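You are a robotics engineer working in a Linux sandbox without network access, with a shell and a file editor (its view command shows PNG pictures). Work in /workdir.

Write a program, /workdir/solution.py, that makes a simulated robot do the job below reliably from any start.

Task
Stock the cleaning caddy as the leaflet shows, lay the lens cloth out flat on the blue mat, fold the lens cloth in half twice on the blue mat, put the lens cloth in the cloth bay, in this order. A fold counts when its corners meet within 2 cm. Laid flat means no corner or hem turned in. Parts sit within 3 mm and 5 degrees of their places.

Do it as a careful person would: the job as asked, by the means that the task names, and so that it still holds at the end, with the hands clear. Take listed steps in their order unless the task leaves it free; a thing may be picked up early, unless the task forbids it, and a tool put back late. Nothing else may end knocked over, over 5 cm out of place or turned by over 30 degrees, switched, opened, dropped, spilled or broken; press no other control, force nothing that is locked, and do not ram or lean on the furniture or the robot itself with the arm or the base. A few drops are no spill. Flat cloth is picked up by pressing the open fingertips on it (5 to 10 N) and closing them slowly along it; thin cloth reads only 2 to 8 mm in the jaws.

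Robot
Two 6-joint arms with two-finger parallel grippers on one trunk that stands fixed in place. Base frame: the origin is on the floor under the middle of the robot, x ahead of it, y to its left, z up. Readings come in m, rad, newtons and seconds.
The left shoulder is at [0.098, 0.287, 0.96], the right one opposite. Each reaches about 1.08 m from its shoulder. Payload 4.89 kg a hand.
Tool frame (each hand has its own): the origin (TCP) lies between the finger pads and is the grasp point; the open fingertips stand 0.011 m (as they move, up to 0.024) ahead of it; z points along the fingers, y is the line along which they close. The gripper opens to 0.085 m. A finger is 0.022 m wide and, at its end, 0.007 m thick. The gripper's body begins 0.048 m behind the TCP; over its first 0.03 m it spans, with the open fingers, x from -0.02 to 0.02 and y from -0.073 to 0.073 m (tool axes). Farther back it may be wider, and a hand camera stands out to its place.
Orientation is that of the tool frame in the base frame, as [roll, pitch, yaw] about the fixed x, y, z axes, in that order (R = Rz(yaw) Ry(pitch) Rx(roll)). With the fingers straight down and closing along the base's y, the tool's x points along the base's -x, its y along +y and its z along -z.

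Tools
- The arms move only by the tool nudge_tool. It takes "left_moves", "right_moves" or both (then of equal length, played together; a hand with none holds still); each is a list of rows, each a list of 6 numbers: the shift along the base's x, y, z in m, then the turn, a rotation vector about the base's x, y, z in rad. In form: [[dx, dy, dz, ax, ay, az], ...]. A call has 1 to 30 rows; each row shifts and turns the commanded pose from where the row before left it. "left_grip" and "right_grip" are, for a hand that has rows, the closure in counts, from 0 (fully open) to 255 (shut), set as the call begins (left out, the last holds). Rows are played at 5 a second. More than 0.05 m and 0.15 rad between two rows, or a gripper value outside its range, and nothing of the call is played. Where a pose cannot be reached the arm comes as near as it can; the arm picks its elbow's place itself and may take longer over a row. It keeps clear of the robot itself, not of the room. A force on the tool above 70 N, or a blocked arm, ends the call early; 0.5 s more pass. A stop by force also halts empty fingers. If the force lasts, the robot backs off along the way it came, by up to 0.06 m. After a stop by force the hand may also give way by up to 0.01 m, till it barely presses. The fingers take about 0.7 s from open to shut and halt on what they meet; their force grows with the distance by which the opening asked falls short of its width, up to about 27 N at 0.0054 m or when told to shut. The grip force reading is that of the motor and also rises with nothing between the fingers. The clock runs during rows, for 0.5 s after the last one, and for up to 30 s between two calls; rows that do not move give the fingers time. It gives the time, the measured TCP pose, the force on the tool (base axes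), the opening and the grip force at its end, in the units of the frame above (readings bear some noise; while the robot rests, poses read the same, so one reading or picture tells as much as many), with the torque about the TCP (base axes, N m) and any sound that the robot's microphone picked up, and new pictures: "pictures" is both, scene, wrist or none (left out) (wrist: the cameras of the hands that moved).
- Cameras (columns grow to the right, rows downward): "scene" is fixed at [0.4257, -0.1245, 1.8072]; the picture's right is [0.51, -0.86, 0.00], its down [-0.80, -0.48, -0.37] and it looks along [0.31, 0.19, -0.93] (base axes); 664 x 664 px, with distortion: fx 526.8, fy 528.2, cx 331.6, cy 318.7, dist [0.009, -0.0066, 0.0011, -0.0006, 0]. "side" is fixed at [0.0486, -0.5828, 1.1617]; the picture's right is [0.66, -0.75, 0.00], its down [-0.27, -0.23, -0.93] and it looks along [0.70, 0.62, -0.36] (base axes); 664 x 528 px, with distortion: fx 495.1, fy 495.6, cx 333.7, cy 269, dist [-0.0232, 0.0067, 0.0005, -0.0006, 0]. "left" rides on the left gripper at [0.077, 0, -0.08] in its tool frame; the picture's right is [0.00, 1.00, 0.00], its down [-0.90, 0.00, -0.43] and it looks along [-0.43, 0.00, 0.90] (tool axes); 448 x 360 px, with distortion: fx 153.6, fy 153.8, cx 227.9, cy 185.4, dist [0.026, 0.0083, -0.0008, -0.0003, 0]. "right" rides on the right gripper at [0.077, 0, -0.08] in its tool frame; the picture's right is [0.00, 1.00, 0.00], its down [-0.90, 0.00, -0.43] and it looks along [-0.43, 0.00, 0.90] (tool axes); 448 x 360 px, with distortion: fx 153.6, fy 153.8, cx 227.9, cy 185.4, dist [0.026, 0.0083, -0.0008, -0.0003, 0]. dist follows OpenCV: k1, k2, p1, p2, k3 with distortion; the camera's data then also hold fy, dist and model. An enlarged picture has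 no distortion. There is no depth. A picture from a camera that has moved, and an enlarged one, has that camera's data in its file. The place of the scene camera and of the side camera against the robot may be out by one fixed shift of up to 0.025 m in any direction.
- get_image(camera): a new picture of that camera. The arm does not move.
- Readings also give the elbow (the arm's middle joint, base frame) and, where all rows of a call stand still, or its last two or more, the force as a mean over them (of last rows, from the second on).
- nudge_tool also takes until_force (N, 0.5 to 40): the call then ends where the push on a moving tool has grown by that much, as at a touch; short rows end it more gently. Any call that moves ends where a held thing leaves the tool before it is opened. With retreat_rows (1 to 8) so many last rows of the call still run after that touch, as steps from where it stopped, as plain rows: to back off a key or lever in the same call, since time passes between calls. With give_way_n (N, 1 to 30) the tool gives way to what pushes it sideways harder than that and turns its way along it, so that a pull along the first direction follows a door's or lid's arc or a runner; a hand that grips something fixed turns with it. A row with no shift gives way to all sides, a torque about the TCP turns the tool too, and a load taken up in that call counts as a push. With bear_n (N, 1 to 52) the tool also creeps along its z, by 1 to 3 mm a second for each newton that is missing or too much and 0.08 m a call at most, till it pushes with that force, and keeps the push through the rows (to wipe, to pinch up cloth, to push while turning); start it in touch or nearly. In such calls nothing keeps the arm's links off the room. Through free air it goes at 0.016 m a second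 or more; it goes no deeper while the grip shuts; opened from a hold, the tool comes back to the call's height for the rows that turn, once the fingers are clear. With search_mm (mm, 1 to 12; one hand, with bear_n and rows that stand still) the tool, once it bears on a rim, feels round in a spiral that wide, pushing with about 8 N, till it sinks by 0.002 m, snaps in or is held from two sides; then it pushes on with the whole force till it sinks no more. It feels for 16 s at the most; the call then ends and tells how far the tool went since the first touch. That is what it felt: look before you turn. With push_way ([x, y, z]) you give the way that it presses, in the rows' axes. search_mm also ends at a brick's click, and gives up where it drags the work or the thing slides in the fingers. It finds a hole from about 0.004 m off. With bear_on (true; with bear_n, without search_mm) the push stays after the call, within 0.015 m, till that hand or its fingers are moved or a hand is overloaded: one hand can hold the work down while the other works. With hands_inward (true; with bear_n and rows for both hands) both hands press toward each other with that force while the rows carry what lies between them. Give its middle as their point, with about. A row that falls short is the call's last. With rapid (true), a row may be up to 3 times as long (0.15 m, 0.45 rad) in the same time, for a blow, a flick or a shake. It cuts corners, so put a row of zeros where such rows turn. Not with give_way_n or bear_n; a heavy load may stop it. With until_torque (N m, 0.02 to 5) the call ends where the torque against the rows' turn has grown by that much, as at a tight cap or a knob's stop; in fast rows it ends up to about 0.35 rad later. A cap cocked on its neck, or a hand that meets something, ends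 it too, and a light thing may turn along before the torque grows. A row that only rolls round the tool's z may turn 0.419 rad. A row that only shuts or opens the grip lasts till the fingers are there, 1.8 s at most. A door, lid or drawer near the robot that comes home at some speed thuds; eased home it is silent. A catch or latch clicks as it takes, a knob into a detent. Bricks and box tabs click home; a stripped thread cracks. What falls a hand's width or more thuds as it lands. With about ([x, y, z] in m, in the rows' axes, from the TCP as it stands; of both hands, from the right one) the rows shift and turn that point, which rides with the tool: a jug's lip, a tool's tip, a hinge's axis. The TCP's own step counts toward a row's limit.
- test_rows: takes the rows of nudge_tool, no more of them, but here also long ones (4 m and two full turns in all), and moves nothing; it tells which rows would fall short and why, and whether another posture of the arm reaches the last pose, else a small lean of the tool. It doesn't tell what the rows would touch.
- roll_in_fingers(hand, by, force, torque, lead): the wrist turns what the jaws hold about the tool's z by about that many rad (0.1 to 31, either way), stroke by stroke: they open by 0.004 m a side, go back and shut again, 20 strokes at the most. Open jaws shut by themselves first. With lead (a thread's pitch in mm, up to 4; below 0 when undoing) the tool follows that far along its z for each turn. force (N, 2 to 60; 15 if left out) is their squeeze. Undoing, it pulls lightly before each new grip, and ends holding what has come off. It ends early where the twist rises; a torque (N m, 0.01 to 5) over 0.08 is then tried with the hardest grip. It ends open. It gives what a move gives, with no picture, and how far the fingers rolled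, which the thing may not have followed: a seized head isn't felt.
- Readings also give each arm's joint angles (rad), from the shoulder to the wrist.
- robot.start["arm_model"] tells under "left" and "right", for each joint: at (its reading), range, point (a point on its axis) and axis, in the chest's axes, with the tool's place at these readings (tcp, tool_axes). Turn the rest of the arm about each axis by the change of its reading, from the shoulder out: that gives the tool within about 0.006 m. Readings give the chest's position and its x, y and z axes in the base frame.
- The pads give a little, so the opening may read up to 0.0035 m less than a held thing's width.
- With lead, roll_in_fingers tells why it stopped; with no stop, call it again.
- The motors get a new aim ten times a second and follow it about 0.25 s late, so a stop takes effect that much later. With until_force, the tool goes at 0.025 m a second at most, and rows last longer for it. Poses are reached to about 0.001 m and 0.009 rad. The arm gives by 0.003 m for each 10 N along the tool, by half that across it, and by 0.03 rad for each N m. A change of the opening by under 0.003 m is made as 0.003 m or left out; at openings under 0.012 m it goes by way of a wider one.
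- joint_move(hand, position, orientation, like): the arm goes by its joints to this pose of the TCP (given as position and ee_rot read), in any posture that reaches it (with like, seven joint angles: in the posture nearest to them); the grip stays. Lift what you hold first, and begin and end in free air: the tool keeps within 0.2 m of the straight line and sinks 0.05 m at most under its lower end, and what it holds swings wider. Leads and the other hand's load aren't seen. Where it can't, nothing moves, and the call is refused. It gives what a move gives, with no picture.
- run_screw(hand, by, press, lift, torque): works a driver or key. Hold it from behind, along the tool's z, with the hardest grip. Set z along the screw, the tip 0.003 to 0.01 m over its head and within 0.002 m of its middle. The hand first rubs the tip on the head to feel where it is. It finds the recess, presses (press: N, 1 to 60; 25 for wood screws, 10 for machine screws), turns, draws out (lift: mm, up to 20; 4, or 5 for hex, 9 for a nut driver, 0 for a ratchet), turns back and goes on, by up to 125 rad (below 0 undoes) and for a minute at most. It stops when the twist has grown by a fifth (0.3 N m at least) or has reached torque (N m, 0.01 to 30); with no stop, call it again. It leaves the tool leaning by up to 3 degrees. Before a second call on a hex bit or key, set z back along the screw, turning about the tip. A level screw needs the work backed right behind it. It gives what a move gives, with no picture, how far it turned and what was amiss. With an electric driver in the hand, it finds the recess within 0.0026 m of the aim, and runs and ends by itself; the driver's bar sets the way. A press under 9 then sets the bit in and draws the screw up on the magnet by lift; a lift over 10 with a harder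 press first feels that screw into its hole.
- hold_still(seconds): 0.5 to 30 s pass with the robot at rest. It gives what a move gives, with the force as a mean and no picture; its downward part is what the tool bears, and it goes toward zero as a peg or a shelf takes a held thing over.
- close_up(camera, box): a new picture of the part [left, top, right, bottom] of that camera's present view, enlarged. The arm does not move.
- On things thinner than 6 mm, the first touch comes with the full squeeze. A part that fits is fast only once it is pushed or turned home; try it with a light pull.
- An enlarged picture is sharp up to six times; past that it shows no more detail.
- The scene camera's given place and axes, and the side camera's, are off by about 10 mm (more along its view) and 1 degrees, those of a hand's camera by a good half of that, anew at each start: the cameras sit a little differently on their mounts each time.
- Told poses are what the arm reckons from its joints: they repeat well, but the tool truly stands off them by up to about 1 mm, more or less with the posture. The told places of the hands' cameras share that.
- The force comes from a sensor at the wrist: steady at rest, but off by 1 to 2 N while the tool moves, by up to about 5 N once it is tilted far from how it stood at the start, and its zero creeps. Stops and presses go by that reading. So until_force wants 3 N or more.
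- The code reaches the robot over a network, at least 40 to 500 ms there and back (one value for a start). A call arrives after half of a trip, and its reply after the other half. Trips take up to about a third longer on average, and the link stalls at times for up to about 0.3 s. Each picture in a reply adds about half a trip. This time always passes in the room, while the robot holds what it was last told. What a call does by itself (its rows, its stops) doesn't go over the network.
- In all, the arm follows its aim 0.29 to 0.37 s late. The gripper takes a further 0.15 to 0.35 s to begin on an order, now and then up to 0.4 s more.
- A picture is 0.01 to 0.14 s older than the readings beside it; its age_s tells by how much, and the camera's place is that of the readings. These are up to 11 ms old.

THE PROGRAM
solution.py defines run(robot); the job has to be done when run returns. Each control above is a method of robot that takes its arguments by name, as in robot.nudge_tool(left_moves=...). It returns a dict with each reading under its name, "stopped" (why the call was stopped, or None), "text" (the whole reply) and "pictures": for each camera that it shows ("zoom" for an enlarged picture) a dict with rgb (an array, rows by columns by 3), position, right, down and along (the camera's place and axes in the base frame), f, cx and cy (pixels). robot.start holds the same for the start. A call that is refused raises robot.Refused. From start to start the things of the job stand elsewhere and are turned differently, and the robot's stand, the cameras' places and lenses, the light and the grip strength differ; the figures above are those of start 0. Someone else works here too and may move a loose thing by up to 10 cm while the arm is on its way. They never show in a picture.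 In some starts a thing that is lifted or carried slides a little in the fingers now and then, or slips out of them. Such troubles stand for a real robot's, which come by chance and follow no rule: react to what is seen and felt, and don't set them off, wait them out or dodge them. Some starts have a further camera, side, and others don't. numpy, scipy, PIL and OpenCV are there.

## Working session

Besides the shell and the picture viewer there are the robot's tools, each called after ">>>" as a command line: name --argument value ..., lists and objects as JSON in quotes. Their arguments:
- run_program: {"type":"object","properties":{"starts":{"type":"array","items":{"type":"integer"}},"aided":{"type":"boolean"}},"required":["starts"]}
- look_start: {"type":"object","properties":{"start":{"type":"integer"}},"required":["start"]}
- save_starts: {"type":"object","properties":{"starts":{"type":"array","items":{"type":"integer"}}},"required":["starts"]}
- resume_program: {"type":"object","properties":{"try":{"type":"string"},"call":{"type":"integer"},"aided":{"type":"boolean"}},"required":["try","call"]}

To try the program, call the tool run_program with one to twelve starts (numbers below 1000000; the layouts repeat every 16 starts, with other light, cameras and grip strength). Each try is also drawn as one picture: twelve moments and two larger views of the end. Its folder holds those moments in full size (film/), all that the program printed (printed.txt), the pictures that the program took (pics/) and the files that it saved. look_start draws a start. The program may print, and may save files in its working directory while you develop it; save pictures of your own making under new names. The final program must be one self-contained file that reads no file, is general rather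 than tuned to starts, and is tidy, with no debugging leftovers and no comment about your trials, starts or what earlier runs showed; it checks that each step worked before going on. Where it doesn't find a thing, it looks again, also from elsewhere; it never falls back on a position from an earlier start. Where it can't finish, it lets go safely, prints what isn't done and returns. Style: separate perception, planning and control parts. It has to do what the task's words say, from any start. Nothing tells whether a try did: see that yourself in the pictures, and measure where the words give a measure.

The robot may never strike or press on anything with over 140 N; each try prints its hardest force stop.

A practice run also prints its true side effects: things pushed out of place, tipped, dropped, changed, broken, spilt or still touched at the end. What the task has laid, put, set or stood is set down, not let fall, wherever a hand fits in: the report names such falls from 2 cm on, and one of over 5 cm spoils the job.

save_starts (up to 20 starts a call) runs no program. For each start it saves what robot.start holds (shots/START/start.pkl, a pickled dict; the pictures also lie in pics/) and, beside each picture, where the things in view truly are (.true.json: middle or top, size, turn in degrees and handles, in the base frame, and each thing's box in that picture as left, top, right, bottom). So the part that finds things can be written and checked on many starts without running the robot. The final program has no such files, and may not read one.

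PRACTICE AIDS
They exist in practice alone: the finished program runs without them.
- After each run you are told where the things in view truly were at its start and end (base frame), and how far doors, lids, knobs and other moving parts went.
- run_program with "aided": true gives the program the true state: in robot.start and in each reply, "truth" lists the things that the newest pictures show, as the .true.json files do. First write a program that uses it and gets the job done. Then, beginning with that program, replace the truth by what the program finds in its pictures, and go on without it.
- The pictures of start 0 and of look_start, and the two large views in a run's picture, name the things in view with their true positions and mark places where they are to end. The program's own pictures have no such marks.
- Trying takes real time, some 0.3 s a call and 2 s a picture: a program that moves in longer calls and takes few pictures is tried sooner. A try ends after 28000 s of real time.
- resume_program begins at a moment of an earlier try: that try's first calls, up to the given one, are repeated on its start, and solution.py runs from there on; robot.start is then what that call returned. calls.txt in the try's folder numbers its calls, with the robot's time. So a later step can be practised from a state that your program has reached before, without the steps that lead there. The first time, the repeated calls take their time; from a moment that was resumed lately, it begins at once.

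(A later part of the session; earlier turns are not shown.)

```bash
cd /workdir && cat dev/dbg.py dev/cb.py dev/ck.py dev/base.py dev/e38.py dev/e18.py; wc -l src/*.py
```

```text
import builtins, os, pickle, time
np.set_printoptions(precision=4, suppress=True, linewidth=170)
_log=open('log.txt','w')
def log(*a): builtins.print(*a,file=_log,flush=True)
def variant(): return int(os.getcwd().split('start')[-1].split('_')[0])//16
TRUTH={}; CLOCK=[0,0]
class Spy:
    def __init__(s,r): s._r=r; s.start=r.start; s.Refused=r.Refused; s._n(r.start)
    limit=staticmethod(lambda x:0)
    def _n(s,x):
        for t in x.get('truth') or []: TRUTH[t['name']]=t
        if 'clock' in x: CLOCK[0]=x['clock']
        if x.get('stopped') and 'as much as was asked' not in x['stopped']: log('   [%d %.0f] stopped:'%(CLOCK[1],CLOCK[0]),x['stopped'][:100])
        s.limit(x)
        s.text=x.get('text','')
        if 'short' in s.text and not x.get('stopped'): log('   [%d] text:'%CLOCK[1],s.text[:400].replace('\n',' '))
        return x
    def __getattr__(s,n):
        f=getattr(s._r,n)
        def g(**k): CLOCK[1]+=1; return s._n(f(**k))
        return g
def own(): return np.array(TRUTH['lens cloth']['own_corners'])
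def cl(tag=''):
    t=TRUTH['lens cloth']; log('[%d %.0f]'%(CLOCK[1],CLOCK[0]),tag,'cloth',t['own_corners'],t.get('lies_open'),t.get('top_z'))
def save(name,v): cv2.imwrite(name+'.png',v.rgb[:,:,::-1].astype(np.uint8))
def topview(v,P,rad,z=0.744,n=500):
    a=np.linspace(rad,-rad,n); X,Y=np.meshgrid(P[0]+a,P[1]+a,indexing='ij')
    return v.sample(v.pixel(np.stack([X,Y,X*0+z],-1))).astype(np.uint8)
def top(b,name,P,rad=0.25):
    v=b.view('scene',P,rad*1.2); cl(name); cv2.imwrite(name+'.png',topview(v,P,rad)[:,:,::-1])
def wz(b,name,h='left'): save(name,b.view(h,b.tip(h),0.05))
def err(p,tag):
    t=TRUTH[p.kind.name]; log('[%d %.0f]'%(CLOCK[1],CLOCK[0]),tag,p.kind.name,'%.2f'%p.score,np.round((p.foot+p.axes[:,2]*p.kind.height/2-t['centre'])*1000,1),'tilt',t['tilt'])
def cad(b,tag,goal=None):
    t=TRUTH['cleaning caddy']; c=b.caddy
    log('[%d %.0f]'%(CLOCK[1],CLOCK[0]),tag,'caddy %.2f'%c.score,c.pose,'top %.4f'%c.top,'err',np.round((c.pose[:2]-t['centre'][:2])*1000,1),round(np.degrees(c.pose[2])-t['yaw'],1),goal)
VIEWS=[]
_view=Body.view
def _v(self,camera,*a):
    v=_view(self,camera,*a); VIEWS.append((CLOCK[1],camera,v,dict(TRUTH))); return v
Body.view=_v
def dump(bench=None):
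    out=[dict(call=c,camera=k,rgb=v.rgb.astype(np.uint8),position=v.told_place,right=v.told_axes[:,0],down=v.told_axes[:,1],along=v.told_axes[:,2],f=v.focal[0],fy=v.focal[1],cx=v.centre[0]+.5,cy=v.centre[1]+.5,dist=v.dist,mount=v.mount,hand=v.hand and (v.hand.position,v.hand.axes,v.hand.opening),truth=t) for c,k,v,t in VIEWS]
    pickle.dump(dict(views=out,mat=bench and bench.mat),open('views.pkl','wb'))
def level(bench): return bench.mat[3]+CLOTH_THICKNESS
NS=[0]
def look(b,bench,tag,z=None,M=None):
    b.park(); z=z or level(bench)
    c=find_cloth(b.view('scene'),z); v=b.view('scene',c.middle,0.26); c=find_cloth(v,z); cl(tag)
    K=c.outline[c.corners]; T=own()
    log('   spread %.3f'%c.spread,'chords',np.array([norm(s[0]-s[-1]) for s in c.sides]),'rect',np.round(cv2.minAreaRect(c.outline[:,:2].astype(np.float32))[1],3),'folds',len(c.folds),'gaps',np.round([norm(T[i]-T[j])*1000 for i,j in ((0,3),(1,2),(0,1),(2,3),(0,2),(1,3))]),'err',np.array([norm((T-k)[:,:2]).min() for k in K])*1000)
    M=bench.point(0,0) if M is None else M; im=topview(v,M,0.25).copy()
    for k in T: cv2.circle(im,(int((M[1]+.25-k[1])*1000),int((M[0]+.25-k[0])*1000)),4,(255,0,0),1)
    NS[0]+=1; cv2.imwrite('t%d%s.png'%(NS[0],tag),im[:,:,::-1]); return c
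def rise(b,d=np.zeros(3)): b.move({h:[b.pose(h).shifted(d*0.01+UP*0.03),tips_at(h,b.tip(h)+UP*0.09,b.pose(h).yaw,b.pose(h).lean)] for h in HANDS},step=0.02)
def spots(c,side,inside,aside):
    out=[]
    for k,e in ((side[0],unit(side[-1]-side[0])),(side[-1],unit(side[0]-side[-1]))):
        n=np.cross(UP,unit(side[-1]-side[0]))
        p=c.edge(k+e*0.03+n*max(inside,0.02),-e)+e*aside
        out.append(c.edge(p,-n)+n*inside)
    return out
def side_toward(c,d): return max(c.sides,key=lambda s:s.mean(0)@d)
def wpic(b,h,tag,r=0.05):
    NS[0]+=1; save('w%d%s'%(NS[0],tag),b.view(h,b.tip(h),r))
def peek(b,tag,P,rad=0.25,z=0.745):
    v=b.view('scene',at(P,z),rad*1.1); cl(tag); im=topview(v,P,rad,z).copy()
    for j,k in enumerate(own()): cv2.putText(im,'ABCD'[j],(int((P[1]+rad-k[1])*250/rad)-4,int((P[0]+rad-k[0])*250/rad)+4),0,0.4,(255,0,0),1)
    NS[0]+=1; cv2.imwrite('t%d%s.png'%(NS[0],tag),im[:,:,::-1]); return v
def setup(robot,clear=True,caddy=False):
    robot=Spy(robot); b=Body(robot); bench=Bench(b); M=TRUTH['blue mat']['top']; bench.mat=np.array([M[0],M[1],0,M[2]])
    b.move({'right':[parked('right')],'left':[Pose(np.array([0.55,0.45,1.0]),0.0)]},step=0.14,rapid=True); b.view('scene')
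    if clear:
        ps=[TRUTH[k.name] for k in KINDS if k.name in TRUTH and TRUTH[k.name]['centre'][1]<own()[0][1]+0.07]
        for t in sorted(ps,key=lambda t:t['centre'][0]):
            P=np.array(t['centre']); P[2]-=0.024*('blower' in t['name']); y=wrap(np.radians(t['yaw'])+np.pi/2,np.pi/2) if 'tissue' in t['name'] else 0.0
            p=tips_at('left',at(P,P[2]+0.003),y); b.move({'left':[p.raised(0.12),p.raised(0.1),p]},{'left':0.065},step=0.12,spin=0.4,rapid=True); b.jaws({'left':0})
            b.move({'left':[p.raised(0.13),Pose(np.array([0.48,P[1]+0.05,0.93]),y)]},step=0.14,rapid=True); b.jaws({'left':0.065})
    return b,bench,int(os.getcwd().split('start')[-1])
PAR={}
def cors(cs,views):
    T=own(); log('[%d %.0f] corners'%(CLOCK[1],CLOCK[0]))
    for c in cs:
        j=norm(T-c.point).argmin(); log('    ',c.point,'in %.0f ang %.0f notch %.2f side %d'%(np.degrees(c.inward),np.degrees(c.angle),c.notch,c.side),c.unfolded[:2],'ABCD'[j],np.round((c.point-T[j])*1000,1) if norm(c.point-T[j])<0.02 else '')

def shot(bench,c):
    v=VIEWS[-1][2]; T=own(); NS[0]+=1
    tag='r1' if c.spread>0.7 else 'f1' if c.folded(1) else ('f2' if bench.caddy is None or caddy_gap(bench.caddy.pose,c.middle[None])>0 else 're') if c.folded(2) else 'x'
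    cl(tag); log('   spread %.3f'%c.spread,'chords',np.array([norm(s[0]-s[-1]) for s in c.sides]),'size',c.size,'folds',len(c.folds),'gaps',np.round([norm(T[i]-T[j])*1000 for i,j in ((0,3),(1,2),(0,1),(2,3),(0,2),(1,3))]),'bulge %.3f %.3f'%(c.bulge(-AHEAD),c.bulge(AHEAD)))
    M=c.middle; r=0.24 if c.size[1]>0.2 else 0.13; im=topview(v,M,r).copy()
    for j,k in enumerate(T): cv2.circle(im,(int((M[1]+r-k[1])*250/r),int((M[0]+r-k[0])*250/r)),4,((255,0,0),(0,160,0),(0,0,0),(255,0,255))[j],1)
    cv2.imwrite('t%d%s.png'%(NS[0],tag),im[:,:,::-1])
def gaps(tag):
    T=own(); f=lambda v:'(%3.0f %3.0f %3.0f)'%tuple(v*1000); D=norm(T[:,None]-T)
    if D.max()>0.2: log('GAP %-4s'%tag,'D-A',f(T[3]-T[0]),'C-B',f(T[2]-T[1]))
    else: log('GAP %-4s'%tag,'rel B: C',f(T[2]-T[1]),'D',f(T[3]-T[1]),'A',f(T[0]-T[1]),'zB %.0f'%(T[1,2]*1000-742),'max xy %.0f xyz %.0f'%(norm((T[:,None]-T)[...,:2]).max()*1000,D.max()*1000))
def plog(b,hands):
    b.robot.get_image(camera=list(hands)[-1]); T=own()
    log('PINCH',[b.opening(h) for h in hands],*['ABCD'[j]+h[0]+str(np.round((T[j]-b.tip(h))*1000).astype(int)) for h in hands for j in range(4) if norm(T[j]-b.tip(h))<0.06])
def shot(bench,c):
    v=VIEWS[-1][2]; T=own(); NS[0]+=1
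    tag='r1' if c.spread>0.7 else 'f1' if c.folded(1) else 'f2' if c.size[1]<0.21 else 'x'
    log('[%d %.0f]'%(CLOCK[1],CLOCK[0]),tag,'spread %.3f'%c.spread,'open',TRUTH['lens cloth'].get('lies_open'),'chords',np.array([norm(s[0]-s[-1]) for s in c.sides]).round(3),'size',c.size.round(3),'flat',c.flat)
    if tag!='x': gaps(tag)
    M=c.middle; r=0.24 if tag in('r1','x') else 0.18 if tag=='f1' else 0.11; im=topview(v,M,r).copy()
    for j,k in enumerate(T): cv2.circle(im,(int((M[1]+r-k[1])*250/r),int((M[0]+r-k[0])*250/r)),4,((255,0,0),(0,160,0),(0,0,0),(255,0,255))[j],1)
    cv2.imwrite('t%d%s.png'%(NS[0],tag),im[:,:,::-1])
BASE=dict(corner={'left':(0.019,0.003,0.0016),'right':(0.012,0.006,0.0012)},x1=0.141,reach1=(0.008,0.028),dx1=0.0,h1=0.015,rel1=0.06,sweep1=0.0,ha=0.007,sweepa=0.025,tol=0.04,
  aside2=(0.015,0.015),z2=0.0,dx2=-0.002,th2=1.0,reach2=0.008,t2=0.5,top2=0.112,h2=0.006,rel2=0.05,
  th=0.8,ins=0.03,w3=0.04,dz3=0.0,slice=0.0,lift3=0.0,end3=0.055,t3=0.7,aside3=(0.018,0.044),drag3=0.0,h3=0.014,rel3=0.028)
def transfer(bench,c,o):
    PAR.update(BASE); PAR.update(o); log('VARIANT',o); b=bench.body; top=scoop_up(bench,c)
    if top:
        b.view('right'); gaps('hang')
        end=replace(top,middle=bench.point(-0.07,local(top.middle,bench.mat)[1],CLOTH_THICKNESS),angle=np.pi/2,tilt=-PAR['t3'])
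        if lay_down(b,top,end,-AHEAD,0.15-PAR['ins'],PAR['h3'],PAR['drag3']): let_go(b,HANDS,opening=PAR['rel3'])
    put_cloth_down(bench); return survey_cloth(bench,3)
DRAG=((-0.08,0.296),(-0.07,0.266),(-0.06,0.236),(0.06,0.175),(0.18,0.15),(0.19,0.08),(0.15,0.1))
BASE=dict(corner={'left':(0.019,0.003,0.0016),'right':(0.012,0.006,0.0012)},x1=0.1325,reach1=(0.008,0.02),way1=DRAG,h1=0.01,rel1=0.05,sweep1=0.02,ha=0.007,sweepa=0.025,tol=0.04,
  aside2=(0.015,0.015),z2=0.0,dx2=-0.002,th2=1.0,reach2=0.008,t2=0.5,top2=0.112,h2=0.006,rel2=0.05,pull2=0.558,sweep2=0.0,apex=0.036,
  kd={'left':0.026,'right':0.028},kspl=0.35,kt=0.3,end3=0.06,h3=0.007,rel3=0.038,unpinch=0,pat=0)
BASE.update(reach1=(0.012,0.028),reach2=0.015,sweep2=0.02,ina=0.012,ha=0.004,apex=(0.05,0.05),kd={'left':0.032,'right':0.032},km=0.006,kstage=(),kspl=(0.2,0.2),end3=0.055,t3=0.1)
BASE.update(rd=0.019,ro=0.05,kstage=(0.055,0.03),corner={'left':(0.019,0.003,0.0016),'right':(0.016,0.006,0.0012)})
S1=dict(depth=0.055,stroke=0.07,open=0.0,force=4,stages=(),pull=4)
S2=dict(depth=0.05,stroke=0.012,open=0.02,force=9,stages=(0.038,0.055),pull=5)
S3=dict(depth=0.045,stroke=0.02,open=0.0,force=4,stages=(),pull=4)
S4=dict(depth=0.055,stroke=0.06,open=0.025,force=8,stages=(0.042,),pull=3)
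VAR={77:dict(sm=S1,let=(0.022,0.085),fu='vp'),79:dict(sm=S2,let=(0.035,0.085),fu='pv'),80:dict(sm=S3,let=(0.007,0.038),fu='vp'),81:dict(sm=S4,let=(0.022,0.05),fu='pv'),
     82:dict(sm=S1,let=(0.035,0.05),fu='vp'),83:dict(sm=S2,let=(0.05,0.06),fu='vp'),84:dict(sm=S3,let=(0.022,0.085),fu='pv'),85:dict(sm=S4,let=(0.007,0.038),fu='pv'),
     86:dict(sm=S1,again=1,let=(0.035,0.085),fu='vp'),87:dict(sm=S2,again=1,let=(0.035,0.05),fu='vp'),88:dict(sm=S3,again=1,let=(0.05,0.085),fu='vp'),89:dict(sm=S4,again=1,let=(0.015,0.045),fu='vp')}
def after(bench,key):
    b=bench.body; cloth=survey_cloth(bench,3)
    right,left=cloth.ends(AHEAD); ahead=Span.between(left,right).ahead; inward=bearing(-ahead+np.cross(UP,ahead))
    z=bench.caddy.point(0,BAY_MIDDLE,CADDY_HEIGHT-BAY_FLOOR)[2]+0.012
    P={'right':corner_grip('right',Corner(at(right,z),inward),0.055 if key=='v' else 0.03)}
    w=0.03 if key=='v' else 0.0
    if come_over(b,P,w,0.04): return
    if key=='v': press(b,P,w,9,(0.045,0.06))
    else: press(b,{'right':P['right'].raised(0.005)},w,8)
    log('   tipz %.1f'%((b.tip('right')[2]-z+0.012)*1000)); b.shift({'right':UP*0.05},4); wpic(b,'right','rel'+key,0.09); gaps('fu '+key)
def run(robot):
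    b,bench,n=setup(robot); PAR.update(BASE); PAR.update(VAR[n]); PAR['force']=1; log('VARIANT',VAR[n])
    try:
        bench.measure()
        def limit(v):
            if CLOCK[0]>520: Spy.limit=staticmethod(lambda v:0); raise Trouble('time')
        Spy.limit=staticmethod(limit)
        bench.look_for_caddy(); cad(bench,'first')
        if abs(wrap(bench.caddy.pose[2]+np.pi/2))>0.6 or local(at(bench.caddy.pose,0),bench.mat)[1]>-0.33: clear_mat(b,bench)
        ok=fold_twice(bench,True) and put_away(bench); log('RESULT',ok)
        if ok:
            for key in PAR['fu']: after(bench,key)
    except Trouble as e: log('TROUBLE',e)
    finally: dump(bench)
def run(robot):
    robot=Spy(robot); body=Body(robot); bench=Bench(body); n=int(os.getcwd().split('start')[-1]); rng=np.random.default_rng(n)
    try:
        bench.measure(); log(bench.mat,TRUTH['blue mat']['top'])
        if n<16: stock_caddy(body,bench)
        else:
            bench.look_for_caddy(); bench.look_for_heap(); bench.look_for_parts()
            occupied = np.vstack([bench.heap] + [part.ring(0, part.kind.radius) for part in bench.loose.values()])
            kind=KINDS[n%7]; g,_=take_part(body,bench,kind); R=bench.relief(); now=body.pose('left')
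            spot=[s for s in bench.free_spots(now.position,R) if s[0]>bench.mat[0]-0.06 and s[1]>bench.mat[1]+0.1][0]
            body.move({'left':[now.raised(0.11)]}); yaw=rng.uniform(-1.5,1.5)
            p=pitched(spot+UP*0.16,yaw,-0.85); body.move({'left':[p]},rest=1); g.holds()
            body.move({'left':[p.raised(spot[2]+0.003-g.held.carried(p).bottom)]},step=0.02); body.jaws({'left':0.075}); body.move({'left':[p]})
            bench.fallen.add(kind); bench.look_for_parts(); log('LAID',TRUTH[kind.name])
            occupied = np.vstack([bench.heap] + [points for part in bench.loose.values() for _,points in part.pieces()])
            move_caddy(body, bench, stocking_place(bench.mat, occupied), 0.02)
            stock_part(body,bench,kind)
    except Trouble as e: log('TROUBLE',e)
    finally: dump(bench)
    15 src/a_head.py
    70 src/b_things.py
    68 src/c_geom.py
   207 src/d_view.py
    69 src/e_mat.py
   249 src/f_parts.py
    68 src/g_caddy.py
   200 src/h_cloth.py
   136 src/m_arm.py
   240 src/n_stock.py
   163 src/o_cloth.py
   111 src/s_control.py
   368 src/t_stock.py
   545 src/u_cloth.py
    34 src/w_run.py
  2543 total
```

```bash
cd /workdir && sed -n 300,325p src/t_stock.py; cat src/d_view.py src/e_mat.py src/g_caddy.py
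```

```text
    def short():
        return body.pose("left").position[2] - home(grasp.held).position[2]

    for _ in range(2):
        if not carry(body, bench, grasp, home):
            put_down_here(body, bench, grasp)
            return False
        bench.check_caddy(body.view("left"))
        cad(bench,'  wrist')
        goal = home(grasp.held)
        if hand_clearance(goal, body.opening("left") + 0.008, bench.obstacles()) < 0:
            break
        body.move({"left": [at_height(goal, body.pose("left").position[2] - 0.005), goal.raised(WELL_DEPTH + 0.008)]}, step=0.015)
        body.move({"left": [goal.raised(-0.005)]}, until_force=6)
        log('  depth left',body.pose('left').position-goal.position,body.force('left'))
        if short() > WELL_DEPTH - 0.006:
            body.stay(["left"], 3, bear_n=8, search_mm=6, push_way=DOWN)
            log('  searched',body.pose('left').position-goal.position,body.force('left'))
        if short() < WELL_DEPTH - 0.006:
            felt_home = abs(short()) < 0.004 and grasp.holds() and abs(short()) < 0.004
            grasp.let_go(0.004)
            seat = bench.caddy.seated(kind)
            seen = locate(seat, body.view("left", seat.middle, 0.075), 0.004)
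            err(seen,'  seated %s'%felt_home)
            if seen.score > (0.25 if felt_home else 0.4):
                bench.stocked.append(kind)

# ---------------------------------------------------------------- perception: pictures and edges

BENCH_COLOUR = np.array([168.0, 164.0, 145.0])
COLOURS = {     # ranges of brightness, redness and blueness against the bench, and the softness of their ends
    "red": ((-1.6, 0.2), (0.75, 2.0), (-0.3, 0.2), 0.3),
    "orange": ((-1.2, 0.2), (0.38, 0.8), (-1.2, -0.35), 0.2),
    "yellow": ((-1.2, 0.3), (0.0, 0.3), (-1.6, -0.45), 0.2),
    "green": ((-1.3, 0.1), (-1.0, -0.22), (-0.7, -0.12), 0.18),
    "blue": ((-1.2, 0.2), (-1.0, -0.22), (0.3, 0.9), 0.25),
    "glass": ((-0.8, 0.5), (-0.4, 0.0), (0.15, 0.45), 0.12),
    "purple": ((-1.2, 0.2), (0.12, 0.45), (0.4, 1.0), 0.25),
    "white": ((0.06, 0.9), (-0.08, 0.05), (0.06, 0.16), 0.2),
    "metal": ((-1.0, 0.5), (-0.15, 0.15), (-0.15, 0.15), 0.2),
    "grey": ((-1.4, -0.45), (-0.08, 0.1), (-0.02, 0.16), 0.2),
    "black": ((-4.0, -1.1), (-0.2, 0.2), (-0.15, 0.25), 0.4),
}


@dataclass
class HandState:
    position: np.ndarray
    axes: np.ndarray
    opening: float


class View:
    """A picture with its camera. `mount` (shift and turn in the camera's axes) corrects the told pose."""

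    def __init__(self, picture, mount, hand=None):
        self.rgb = np.asarray(picture["rgb"], np.float32)
        self.size = np.array(self.rgb.shape[1::-1])
        self.told_place = np.array(picture["position"], float)
        self.told_axes = np.column_stack([picture[key] for key in ("right", "down", "along")])
        self.focal = np.array([picture["f"], picture.get("fy", picture["f"])])
        self.centre = np.array([picture["cx"], picture["cy"]]) - 0.5
        self.dist = np.array(picture.get("dist", np.zeros(5)), float)
        self.mount, self.hand = mount, hand
        self.likeness, self.detail, self.steepness = map(cache, (self.likeness, self.detail, self.steepness))

    @property
    def place(self):
        return self.told_place + self.told_axes @ self.mount[:3]

    @property
    def axes(self):
        return self.told_axes @ turn(self.mount[3:])

    def distort(self, xy):
        k1, k2, p1, p2, k3 = self.dist
        x, y = xy[..., 0], xy[..., 1]
        r2 = x * x + y * y
        gain = 1 + r2 * (k1 + r2 * (k2 + r2 * k3))
        return np.stack([x * gain + 2 * p1 * x * y + p2 * (r2 + 2 * x * x),
                         y * gain + p1 * (r2 + 2 * y * y) + 2 * p2 * x * y], axis=-1)

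    def pixel(self, points):
        seen = (np.asarray(points, float) - self.place) @ self.axes
        xy = seen[..., :2] / np.maximum(seen[..., 2:], 1e-3)
        return (self.distort(xy) if self.dist.any() else xy) * self.focal + self.centre

    def on_plane(self, pixels, z):
        wanted = (np.asarray(pixels, float) - self.centre) / self.focal
        xy = wanted.copy()
        for _ in range(8 if self.dist.any() else 0):
            xy += 0.8 * (wanted - self.distort(xy))
        rays = np.concatenate([xy, np.ones_like(xy[..., :1])], axis=-1) @ self.axes.T
        return self.place + rays * ((z - self.place[2]) / rays[..., 2])[..., None]

    def scale(self, point):
        """Pixels per metre at the point."""
        return self.focal[0] / ((np.asarray(point) - self.place) @ self.axes[:, 2])

    def shows(self, pixels, margin=2):
        return np.all((pixels > margin) & (pixels < self.size - 1 - margin), axis=-1)

    @cached_property
    def shades(self):
        """Brightness, redness and blueness against the bench, whose colour is the middle one of the pale pixels."""
        pixels = self.rgb[::4, ::4].reshape(-1, 3)
        red, blue = tint(pixels)
        pale = pixels[(abs(red) < 0.22) & (blue > -0.35) & (blue < 0.06) & (pixels.mean(axis=1) > 70)]
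        bench = np.median(pale, axis=0) if len(pale) > len(pixels) / 10 else BENCH_COLOUR
        logs = np.log((cv2.GaussianBlur(self.rgb, (0, 0), 0.7) + 8) / (bench + 8)).astype(np.float32)
        return logs.mean(axis=-1), logs[..., 0] - logs[..., 1], logs[..., 2] - logs[..., 1]

    def likeness(self, colour):
        """From 0 to 1, how much each pixel has a named colour."""
        *ranges, softness = COLOURS[colour]
        outside = sum(np.maximum(np.maximum(low - shade, shade - high), 0) for shade, (low, high) in zip(self.shades, ranges))
        return np.clip(1 - outside / softness, 0, 1)

    def detail(self, fine, coarse):
        """The picture's pattern between two sizes, in pixels, free of the light's strength."""
        logs = np.log(self.rgb + 20)
        return cv2.GaussianBlur(logs, (0, 0), fine) - cv2.GaussianBlur(logs, (0, 0), coarse)

    def steepness(self, blur):
        """From 0 to 1, how much each pixel lies on a step of colour."""
        slopes = np.gradient(cv2.GaussianBlur(np.log(self.rgb + 20), (0, 0), blur), axis=(0, 1))
        return np.tanh(np.sqrt(sum(slope ** 2 for slope in slopes).mean(axis=-1)) * blur / 0.1).astype(np.float32)

    def sample(self, pixels, image=None):
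        image = self.rgb if image is None else image
        flat = np.clip(pixels, -10, 5000).astype(np.float32).reshape(-1, 2)
        count = len(flat)
        grid = np.resize(flat, (count // 1024 + 1, 1024, 2))
        values = cv2.remap(image, grid[..., 0], grid[..., 1], cv2.INTER_LINEAR, borderMode=cv2.BORDER_REPLICATE)
        return values.reshape((-1,) + image.shape[2:])[:count].reshape(pixels.shape[:-1] + image.shape[2:])

    def box(self, point, radius):
        """The part of the picture round a point, as close_up wants it."""
        half = np.minimum(radius * self.scale(point) * self.size / self.size.min(), self.size / 2)
        half = np.maximum(half, self.size / 12)
        middle = np.clip(self.pixel(point), half, self.size - half)
        return [int(round(value)) for value in (*(middle - half), *(middle + half))]


class Edges:
    """The steps of colour that a view shows across a model's outline, within `reach` pixels of it.

    `sense` weighs red, green and blue so that the outline's inner side counts more; without it any step counts.
    """
    STEP = 0.5

    def __init__(self, view, points, directions, reach, sense=None):
        pixels = view.pixel(points)
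        tangents = unit(view.pixel(points + 1e-4 * directions) - pixels)
        normals = np.column_stack([-tangents[:, 1], tangents[:, 0]])
        self.view, self.pixels, self.normals = view, pixels, normals
        count = int(np.ceil(reach / self.STEP))
        self.offsets = np.arange(-count, count + 1) * self.STEP
        wide = np.arange(-count - 2, count + 3) * self.STEP
        line = pixels[:, None] + normals[:, None] * wide[:, None]
        colours = sum(view.sample(line + side * tangents[:, None]) for side in (-1, 0, 1)) / 3
        steps = colours[:, :-4] - colours[:, 4:]
        contrast = norm(steps) / np.sqrt(3) if sense is None else np.maximum(steps @ np.array(sense, float), 0)
        self.strength = contrast / (colours.mean(axis=(1, 2))[:, None] + 20) * view.shows(line[:, 2:-2])

    def best(self, least=0.04):
        """The pixel of each point's strongest step, and whether it is a clear one."""
        near = self.strength * (1 - 0.3 * (self.offsets / self.offsets[-1]) ** 2)
        peak = np.clip(near.argmax(axis=1), 1, len(self.offsets) - 2)
        a, b, c = (self.strength[np.arange(len(peak)), peak + k] for k in (-1, 0, 1))
        clear = (b > least) & (b >= a) & (b >= c) & (np.minimum(a, c) > 0)
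        offset = self.offsets[peak] + self.STEP * np.where(clear, (a - c) / (2 * (a - 2 * b + c) - 1e-9), 0)
        return self.pixels + self.normals * offset[:, None], clear

    def misses(self, points, found):
        """How far, in pixels, the points lie off the steps that were found."""
        return np.sum((self.view.pixel(points) - found) * self.normals, axis=1)

    def support(self, shifts, slack):
        """For each row of shifts along the normals, the share of the outline within `slack` pixels of a step."""
        steps = cv2.dilate(np.tanh(self.strength / 0.15).astype(np.float32), np.ones((1, 2 * int(slack) + 1)))
        index = np.clip(np.rint((shifts - self.offsets[0]) / self.STEP).astype(int), 0, len(self.offsets) - 1)
        return steps[np.arange(len(steps)), index].sum(axis=-1) / max(self.view.shows(self.pixels).sum(), len(steps) / 4)


def align(view, points, directions, middle, motions, reaches, sense=None):
    """How far to move an outline so that it lies on the picture's edges, and the share of it that then does.

    `motions` are rows of a shift and a turn about `middle`; each is searched within its reach.
    """
    motions, reaches = np.array(motions, float), np.array(reaches, float)

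    def moved(amounts):
        twist = amounts @ motions
        return middle + twist[:3] + (points - middle) @ turn(twist[3:]).T

    def look(amounts, pixels):
        edges = Edges(view, moved(amounts), directions, pixels, sense)
        rates = [edges.misses(moved(amounts + 1e-4 * one), edges.pixels) / 1e-4 for one in np.eye(len(motions))]
        return edges, np.array(rates)

    amounts = np.zeros(len(motions))
    spans = np.percentile(abs(look(amounts, 1)[1]), 90, axis=1) * reaches
    edges, rates = look(amounts, norm(spans) + 3)
    counts = np.clip(np.rint(spans), 0, 12 if len(motions) < 3 else 6).astype(int)
    grid = np.stack(np.meshgrid(*(np.linspace(-r, r, 2 * n + 1) if n else [0.0] for r, n in zip(reaches, counts))), -1)
    grid = grid.reshape(-1, len(motions))
    coarse = max(1.0, (spans / np.maximum(counts, 1)).max())
    amounts = grid[edges.support(grid @ rates, coarse).argmax()]
    for pixels in (1.5 * coarse + 1, coarse + 1, 2.0):
        edges, rates = look(amounts, pixels)
        found, clear = edges.best()
        misses, change = edges.misses(moved(amounts), found), np.zeros(len(motions))
        for _ in range(4):
            weights = clear / (1 + ((misses + change @ rates) / (pixels / 4)) ** 2)
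            change = np.linalg.solve(rates * weights @ rates.T + np.diag(1 / reaches ** 2), -(rates * weights) @ misses)
        amounts = amounts + change
    edges, _ = look(amounts, 2.0)
    return amounts @ motions, edges.support(np.zeros((1, len(points))), 2.0)[0]


def tint(rgb):
    """How far red and blue stand above green, as logarithms."""
    logs = np.log(rgb + 8)
    return logs[..., 0] - logs[..., 1], logs[..., 2] - logs[..., 1]


def blobs(mask, least):
    """The outlines of the mask's patches of at least so many pixels, largest first."""
    outlines = cv2.findContours(mask.astype(np.uint8), cv2.RETR_EXTERNAL, cv2.CHAIN_APPROX_NONE)[0]
    outlines = sorted((o for o in outlines if cv2.contourArea(o) >= least), key=cv2.contourArea, reverse=True)
    return [outline[:, 0].astype(float) for outline in outlines]


# ---------------------------------------------------------------- perception: the mat and the cameras' mounts

def find_mat(view):
    """The mat's rough pose and height, from the blue square on the bench, or None."""
    red, blue = tint(cv2.GaussianBlur(view.rgb, (0, 0), 1.0))
    for outline in blobs((blue - red > 0.6) & (blue > 0.15), 2000):
        centre, size, degrees = cv2.minAreaRect(view.on_plane(outline, BENCH_HEIGHT)[:, :2].astype(np.float32))
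        if 0.75 * MAT < min(size) and max(size) < 1.25 * MAT:
            return np.array([*centre, wrap(np.radians(degrees), np.pi / 4), BENCH_HEIGHT])
    return None


def find_bench_edge(view, mat):
    """The bench's near edge, as its x from the middle of the mat."""
    steps = np.arange(-0.32, -MAT / 2 - 0.008, 0.0005)
    points = np.stack(np.meshgrid(steps, np.linspace(-0.3, 0.3, 61), [-MAT_THICKNESS], indexing="ij"), axis=-1)[:, :, 0]
    light = np.median(view.sample(view.pixel(placed(points, mat, mat[3]))).mean(axis=-1), axis=1)
    return steps[3 + abs(light[6:] - light[:-6]).argmax()]


def pad_edges(view):
    """The open finger pads' free edges as a hand's camera sees them: points and directions."""
    points, directions = [], []
    for side in (-1, 1):
        y = side * view.hand.opening / 2
        for a, b in (([0.007, y, PAD_END], [-0.007, y, PAD_END]), ([-FINGER / 2, y, 0.003], [-FINGER / 2, y, -0.022])):
            points.append(np.linspace(a, b, 8))
            directions.append(np.tile(side * unit(np.subtract(b, a)), (8, 1)))
    return view.hand.position + np.vstack(points) @ view.hand.axes.T, np.vstack(directions) @ view.hand.axes.T


def calibrate(views, mat, mounts):
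    """Fit the mat (x, y, yaw, z) and the cameras' mounts, in place, to the edges of the mat and of the finger pads.

    Gives the least share of the mat's outline that a view confirms.
    """
    outline, directions = along_outline(rectangle(0, 0, (MAT, MAT), 0), 0.012)
    spread = np.concatenate([[1.0] * 4] + [MOUNT_ERROR[name] for name in mounts])
    state = np.concatenate([np.zeros(4)] + list(mounts.values()))
    origin = mat.copy()

    def apply(values):
        mat[:] = origin + values[:4]
        for k, mount in enumerate(mounts.values()):
            mount[:] = values[4 + 6 * k:10 + 6 * k]
        return placed(outline, mat, mat[3])

    def residuals(values, sightings):
        points = apply(values)
        misses = [edges.misses(points if pads is None else pads, found)[clear] / noise
                  for edges, pads, found, clear, noise in sightings]
        return np.concatenate([np.arcsinh(np.concatenate(misses)), values / spread])

    for reach, pad_reach in ((0.045, 0), (0.02, 0), (0.008, 12), (0.004, 5), (0.003, 2.5)):
        points, sightings = apply(state), []
        for view in views:
            pixels = max(2.5, reach * view.scale(at(mat, mat[3])))
            edges = Edges(view, points, directions @ about_z(mat[2]).T, pixels, sense=(-1, 0, 1))
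            sightings.append((edges, None, *edges.best(0.15), max(0.3, pixels / 12)))
            if view.hand and pad_reach:
                pads, ways = pad_edges(view)
                edges = Edges(view, pads, ways, pad_reach, sense=(-0.2, -0.3, -0.5))
                sightings.append((edges, pads, *edges.best(0.2), 0.3))
        state = least_squares(residuals, state, x_scale=spread.clip(0, 0.02), args=(sightings,), max_nfev=8).x
    points = apply(state)
    return min(np.mean(clear & (abs(edges.misses(points, found)) < 1))
               for edges, pads, found, clear, _ in sightings if pads is None)


# ---------------------------------------------------------------- perception: the caddy

@dataclass
class Caddy:
    pose: np.ndarray    # x, y, yaw
    top: float
    score: float = 0.0

    def point(self, x, y, depth=0.0):
        return placed([x, y, -depth], self.pose, self.top)

    def seated(self, kind):
        return Part(kind, self.point(*kind.well, WELL_DEPTH), about_z(self.pose[2]))


def caddy_outline(step, filled=()):
    """Points and directions of the edges on the caddy's top, in its own frame."""
    shapes = [rectangle(0, 0, CADDY, 0), rectangle(0, BAY_MIDDLE, BAY, 0)]
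    pieces = [along_outline(shape, 2 * step) for shape in shapes]
    for kind in KINDS:
        if kind in filled:
            continue
        if kind.length:
            rim = rectangle(*kind.well, (2 * kind.radius + 0.002, kind.length + 0.002), -0.001)
        else:
            rim = circle(*kind.well, kind.radius + 0.0012, -0.001, int(2 * np.pi * kind.radius / step))
        pieces.append(along_outline(rim, step))
    return np.vstack([points for points, _ in pieces]), np.vstack([directions for _, directions in pieces])


def fit_caddy(guess, view, reach, filled=()):
    """The caddy near a guess, by the edges on its top."""
    points, directions = caddy_outline(0.005, filled)
    caddy = guess
    for motions, reaches in (([0, 1, 5], [reach, reach, 7 * reach]), ([0, 1, 5, 2], [0.0015, 0.0015, 0.01, 0.0007])):
        twist, score = align(view, placed(points, caddy.pose, caddy.top), directions @ about_z(caddy.pose[2]).T,
                             caddy.point(0, 0), np.eye(6)[motions], reaches)
        caddy = Caddy(caddy.pose + twist[[0, 1, 5]], caddy.top + twist[2], score)
    return caddy


def search_caddy(view, middle, span, top, filled=()):
    """The best match for the caddy with its middle within `span` (x, y) of a point."""
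    cell, margin, turns = 0.002, 0.2, 12
    xs, ys = (middle[k] + np.arange(-span[k] - margin, span[k] + margin, cell) for k in (0, 1))
    pixels = view.pixel(np.stack(np.meshgrid(xs, ys, [top], indexing="ij"), axis=-1)[:, :, 0])
    plan = cv2.GaussianBlur(np.log(view.sample(pixels).mean(axis=-1) + 20), (0, 0), 0.7)
    along_x, along_y = np.gradient(plan)
    steps = []
    for angle in np.arange(turns) * np.pi / turns:
        across = abs(along_y * np.cos(angle) - along_x * np.sin(angle))
        along = abs(along_x * np.cos(angle) + along_y * np.sin(angle))
        step = np.tanh(np.maximum(across - 2 * along, 0) / 0.04) * view.shows(pixels)
        steps.append(np.ascontiguousarray(cv2.dilate(step.astype(np.float32), np.ones((4, 4)))[::2, ::2]))
    points, directions = caddy_outline(0.012, filled)
    edge = int(margin / cell / 2)
    rows, columns = np.array(steps[0].shape) - 2 * edge
    guesses = []
    for yaw in np.arange(0, 2 * np.pi, np.pi / 45):
        cells = np.rint(placed(points, (0, 0, yaw))[:, :2] / cell / 2).astype(int) + edge
        kinds = np.rint((np.arctan2(directions[:, 1], directions[:, 0]) + yaw) / np.pi * turns).astype(int) % turns
        votes = sum(steps[k][i:i + rows, j:j + columns] for k, (i, j) in zip(kinds, cells))
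        i, j = np.unravel_index(votes.argmax(), votes.shape)
        guesses.append(Caddy(np.array([xs[2 * (i + edge)], ys[2 * (j + edge)], wrap(yaw)]), top, votes[i, j]))
    guesses.sort(key=lambda caddy: -caddy.score)
    return max((fit_caddy(guess, view, 0.007, filled) for guess in guesses[:4]), key=lambda caddy: caddy.score)
```

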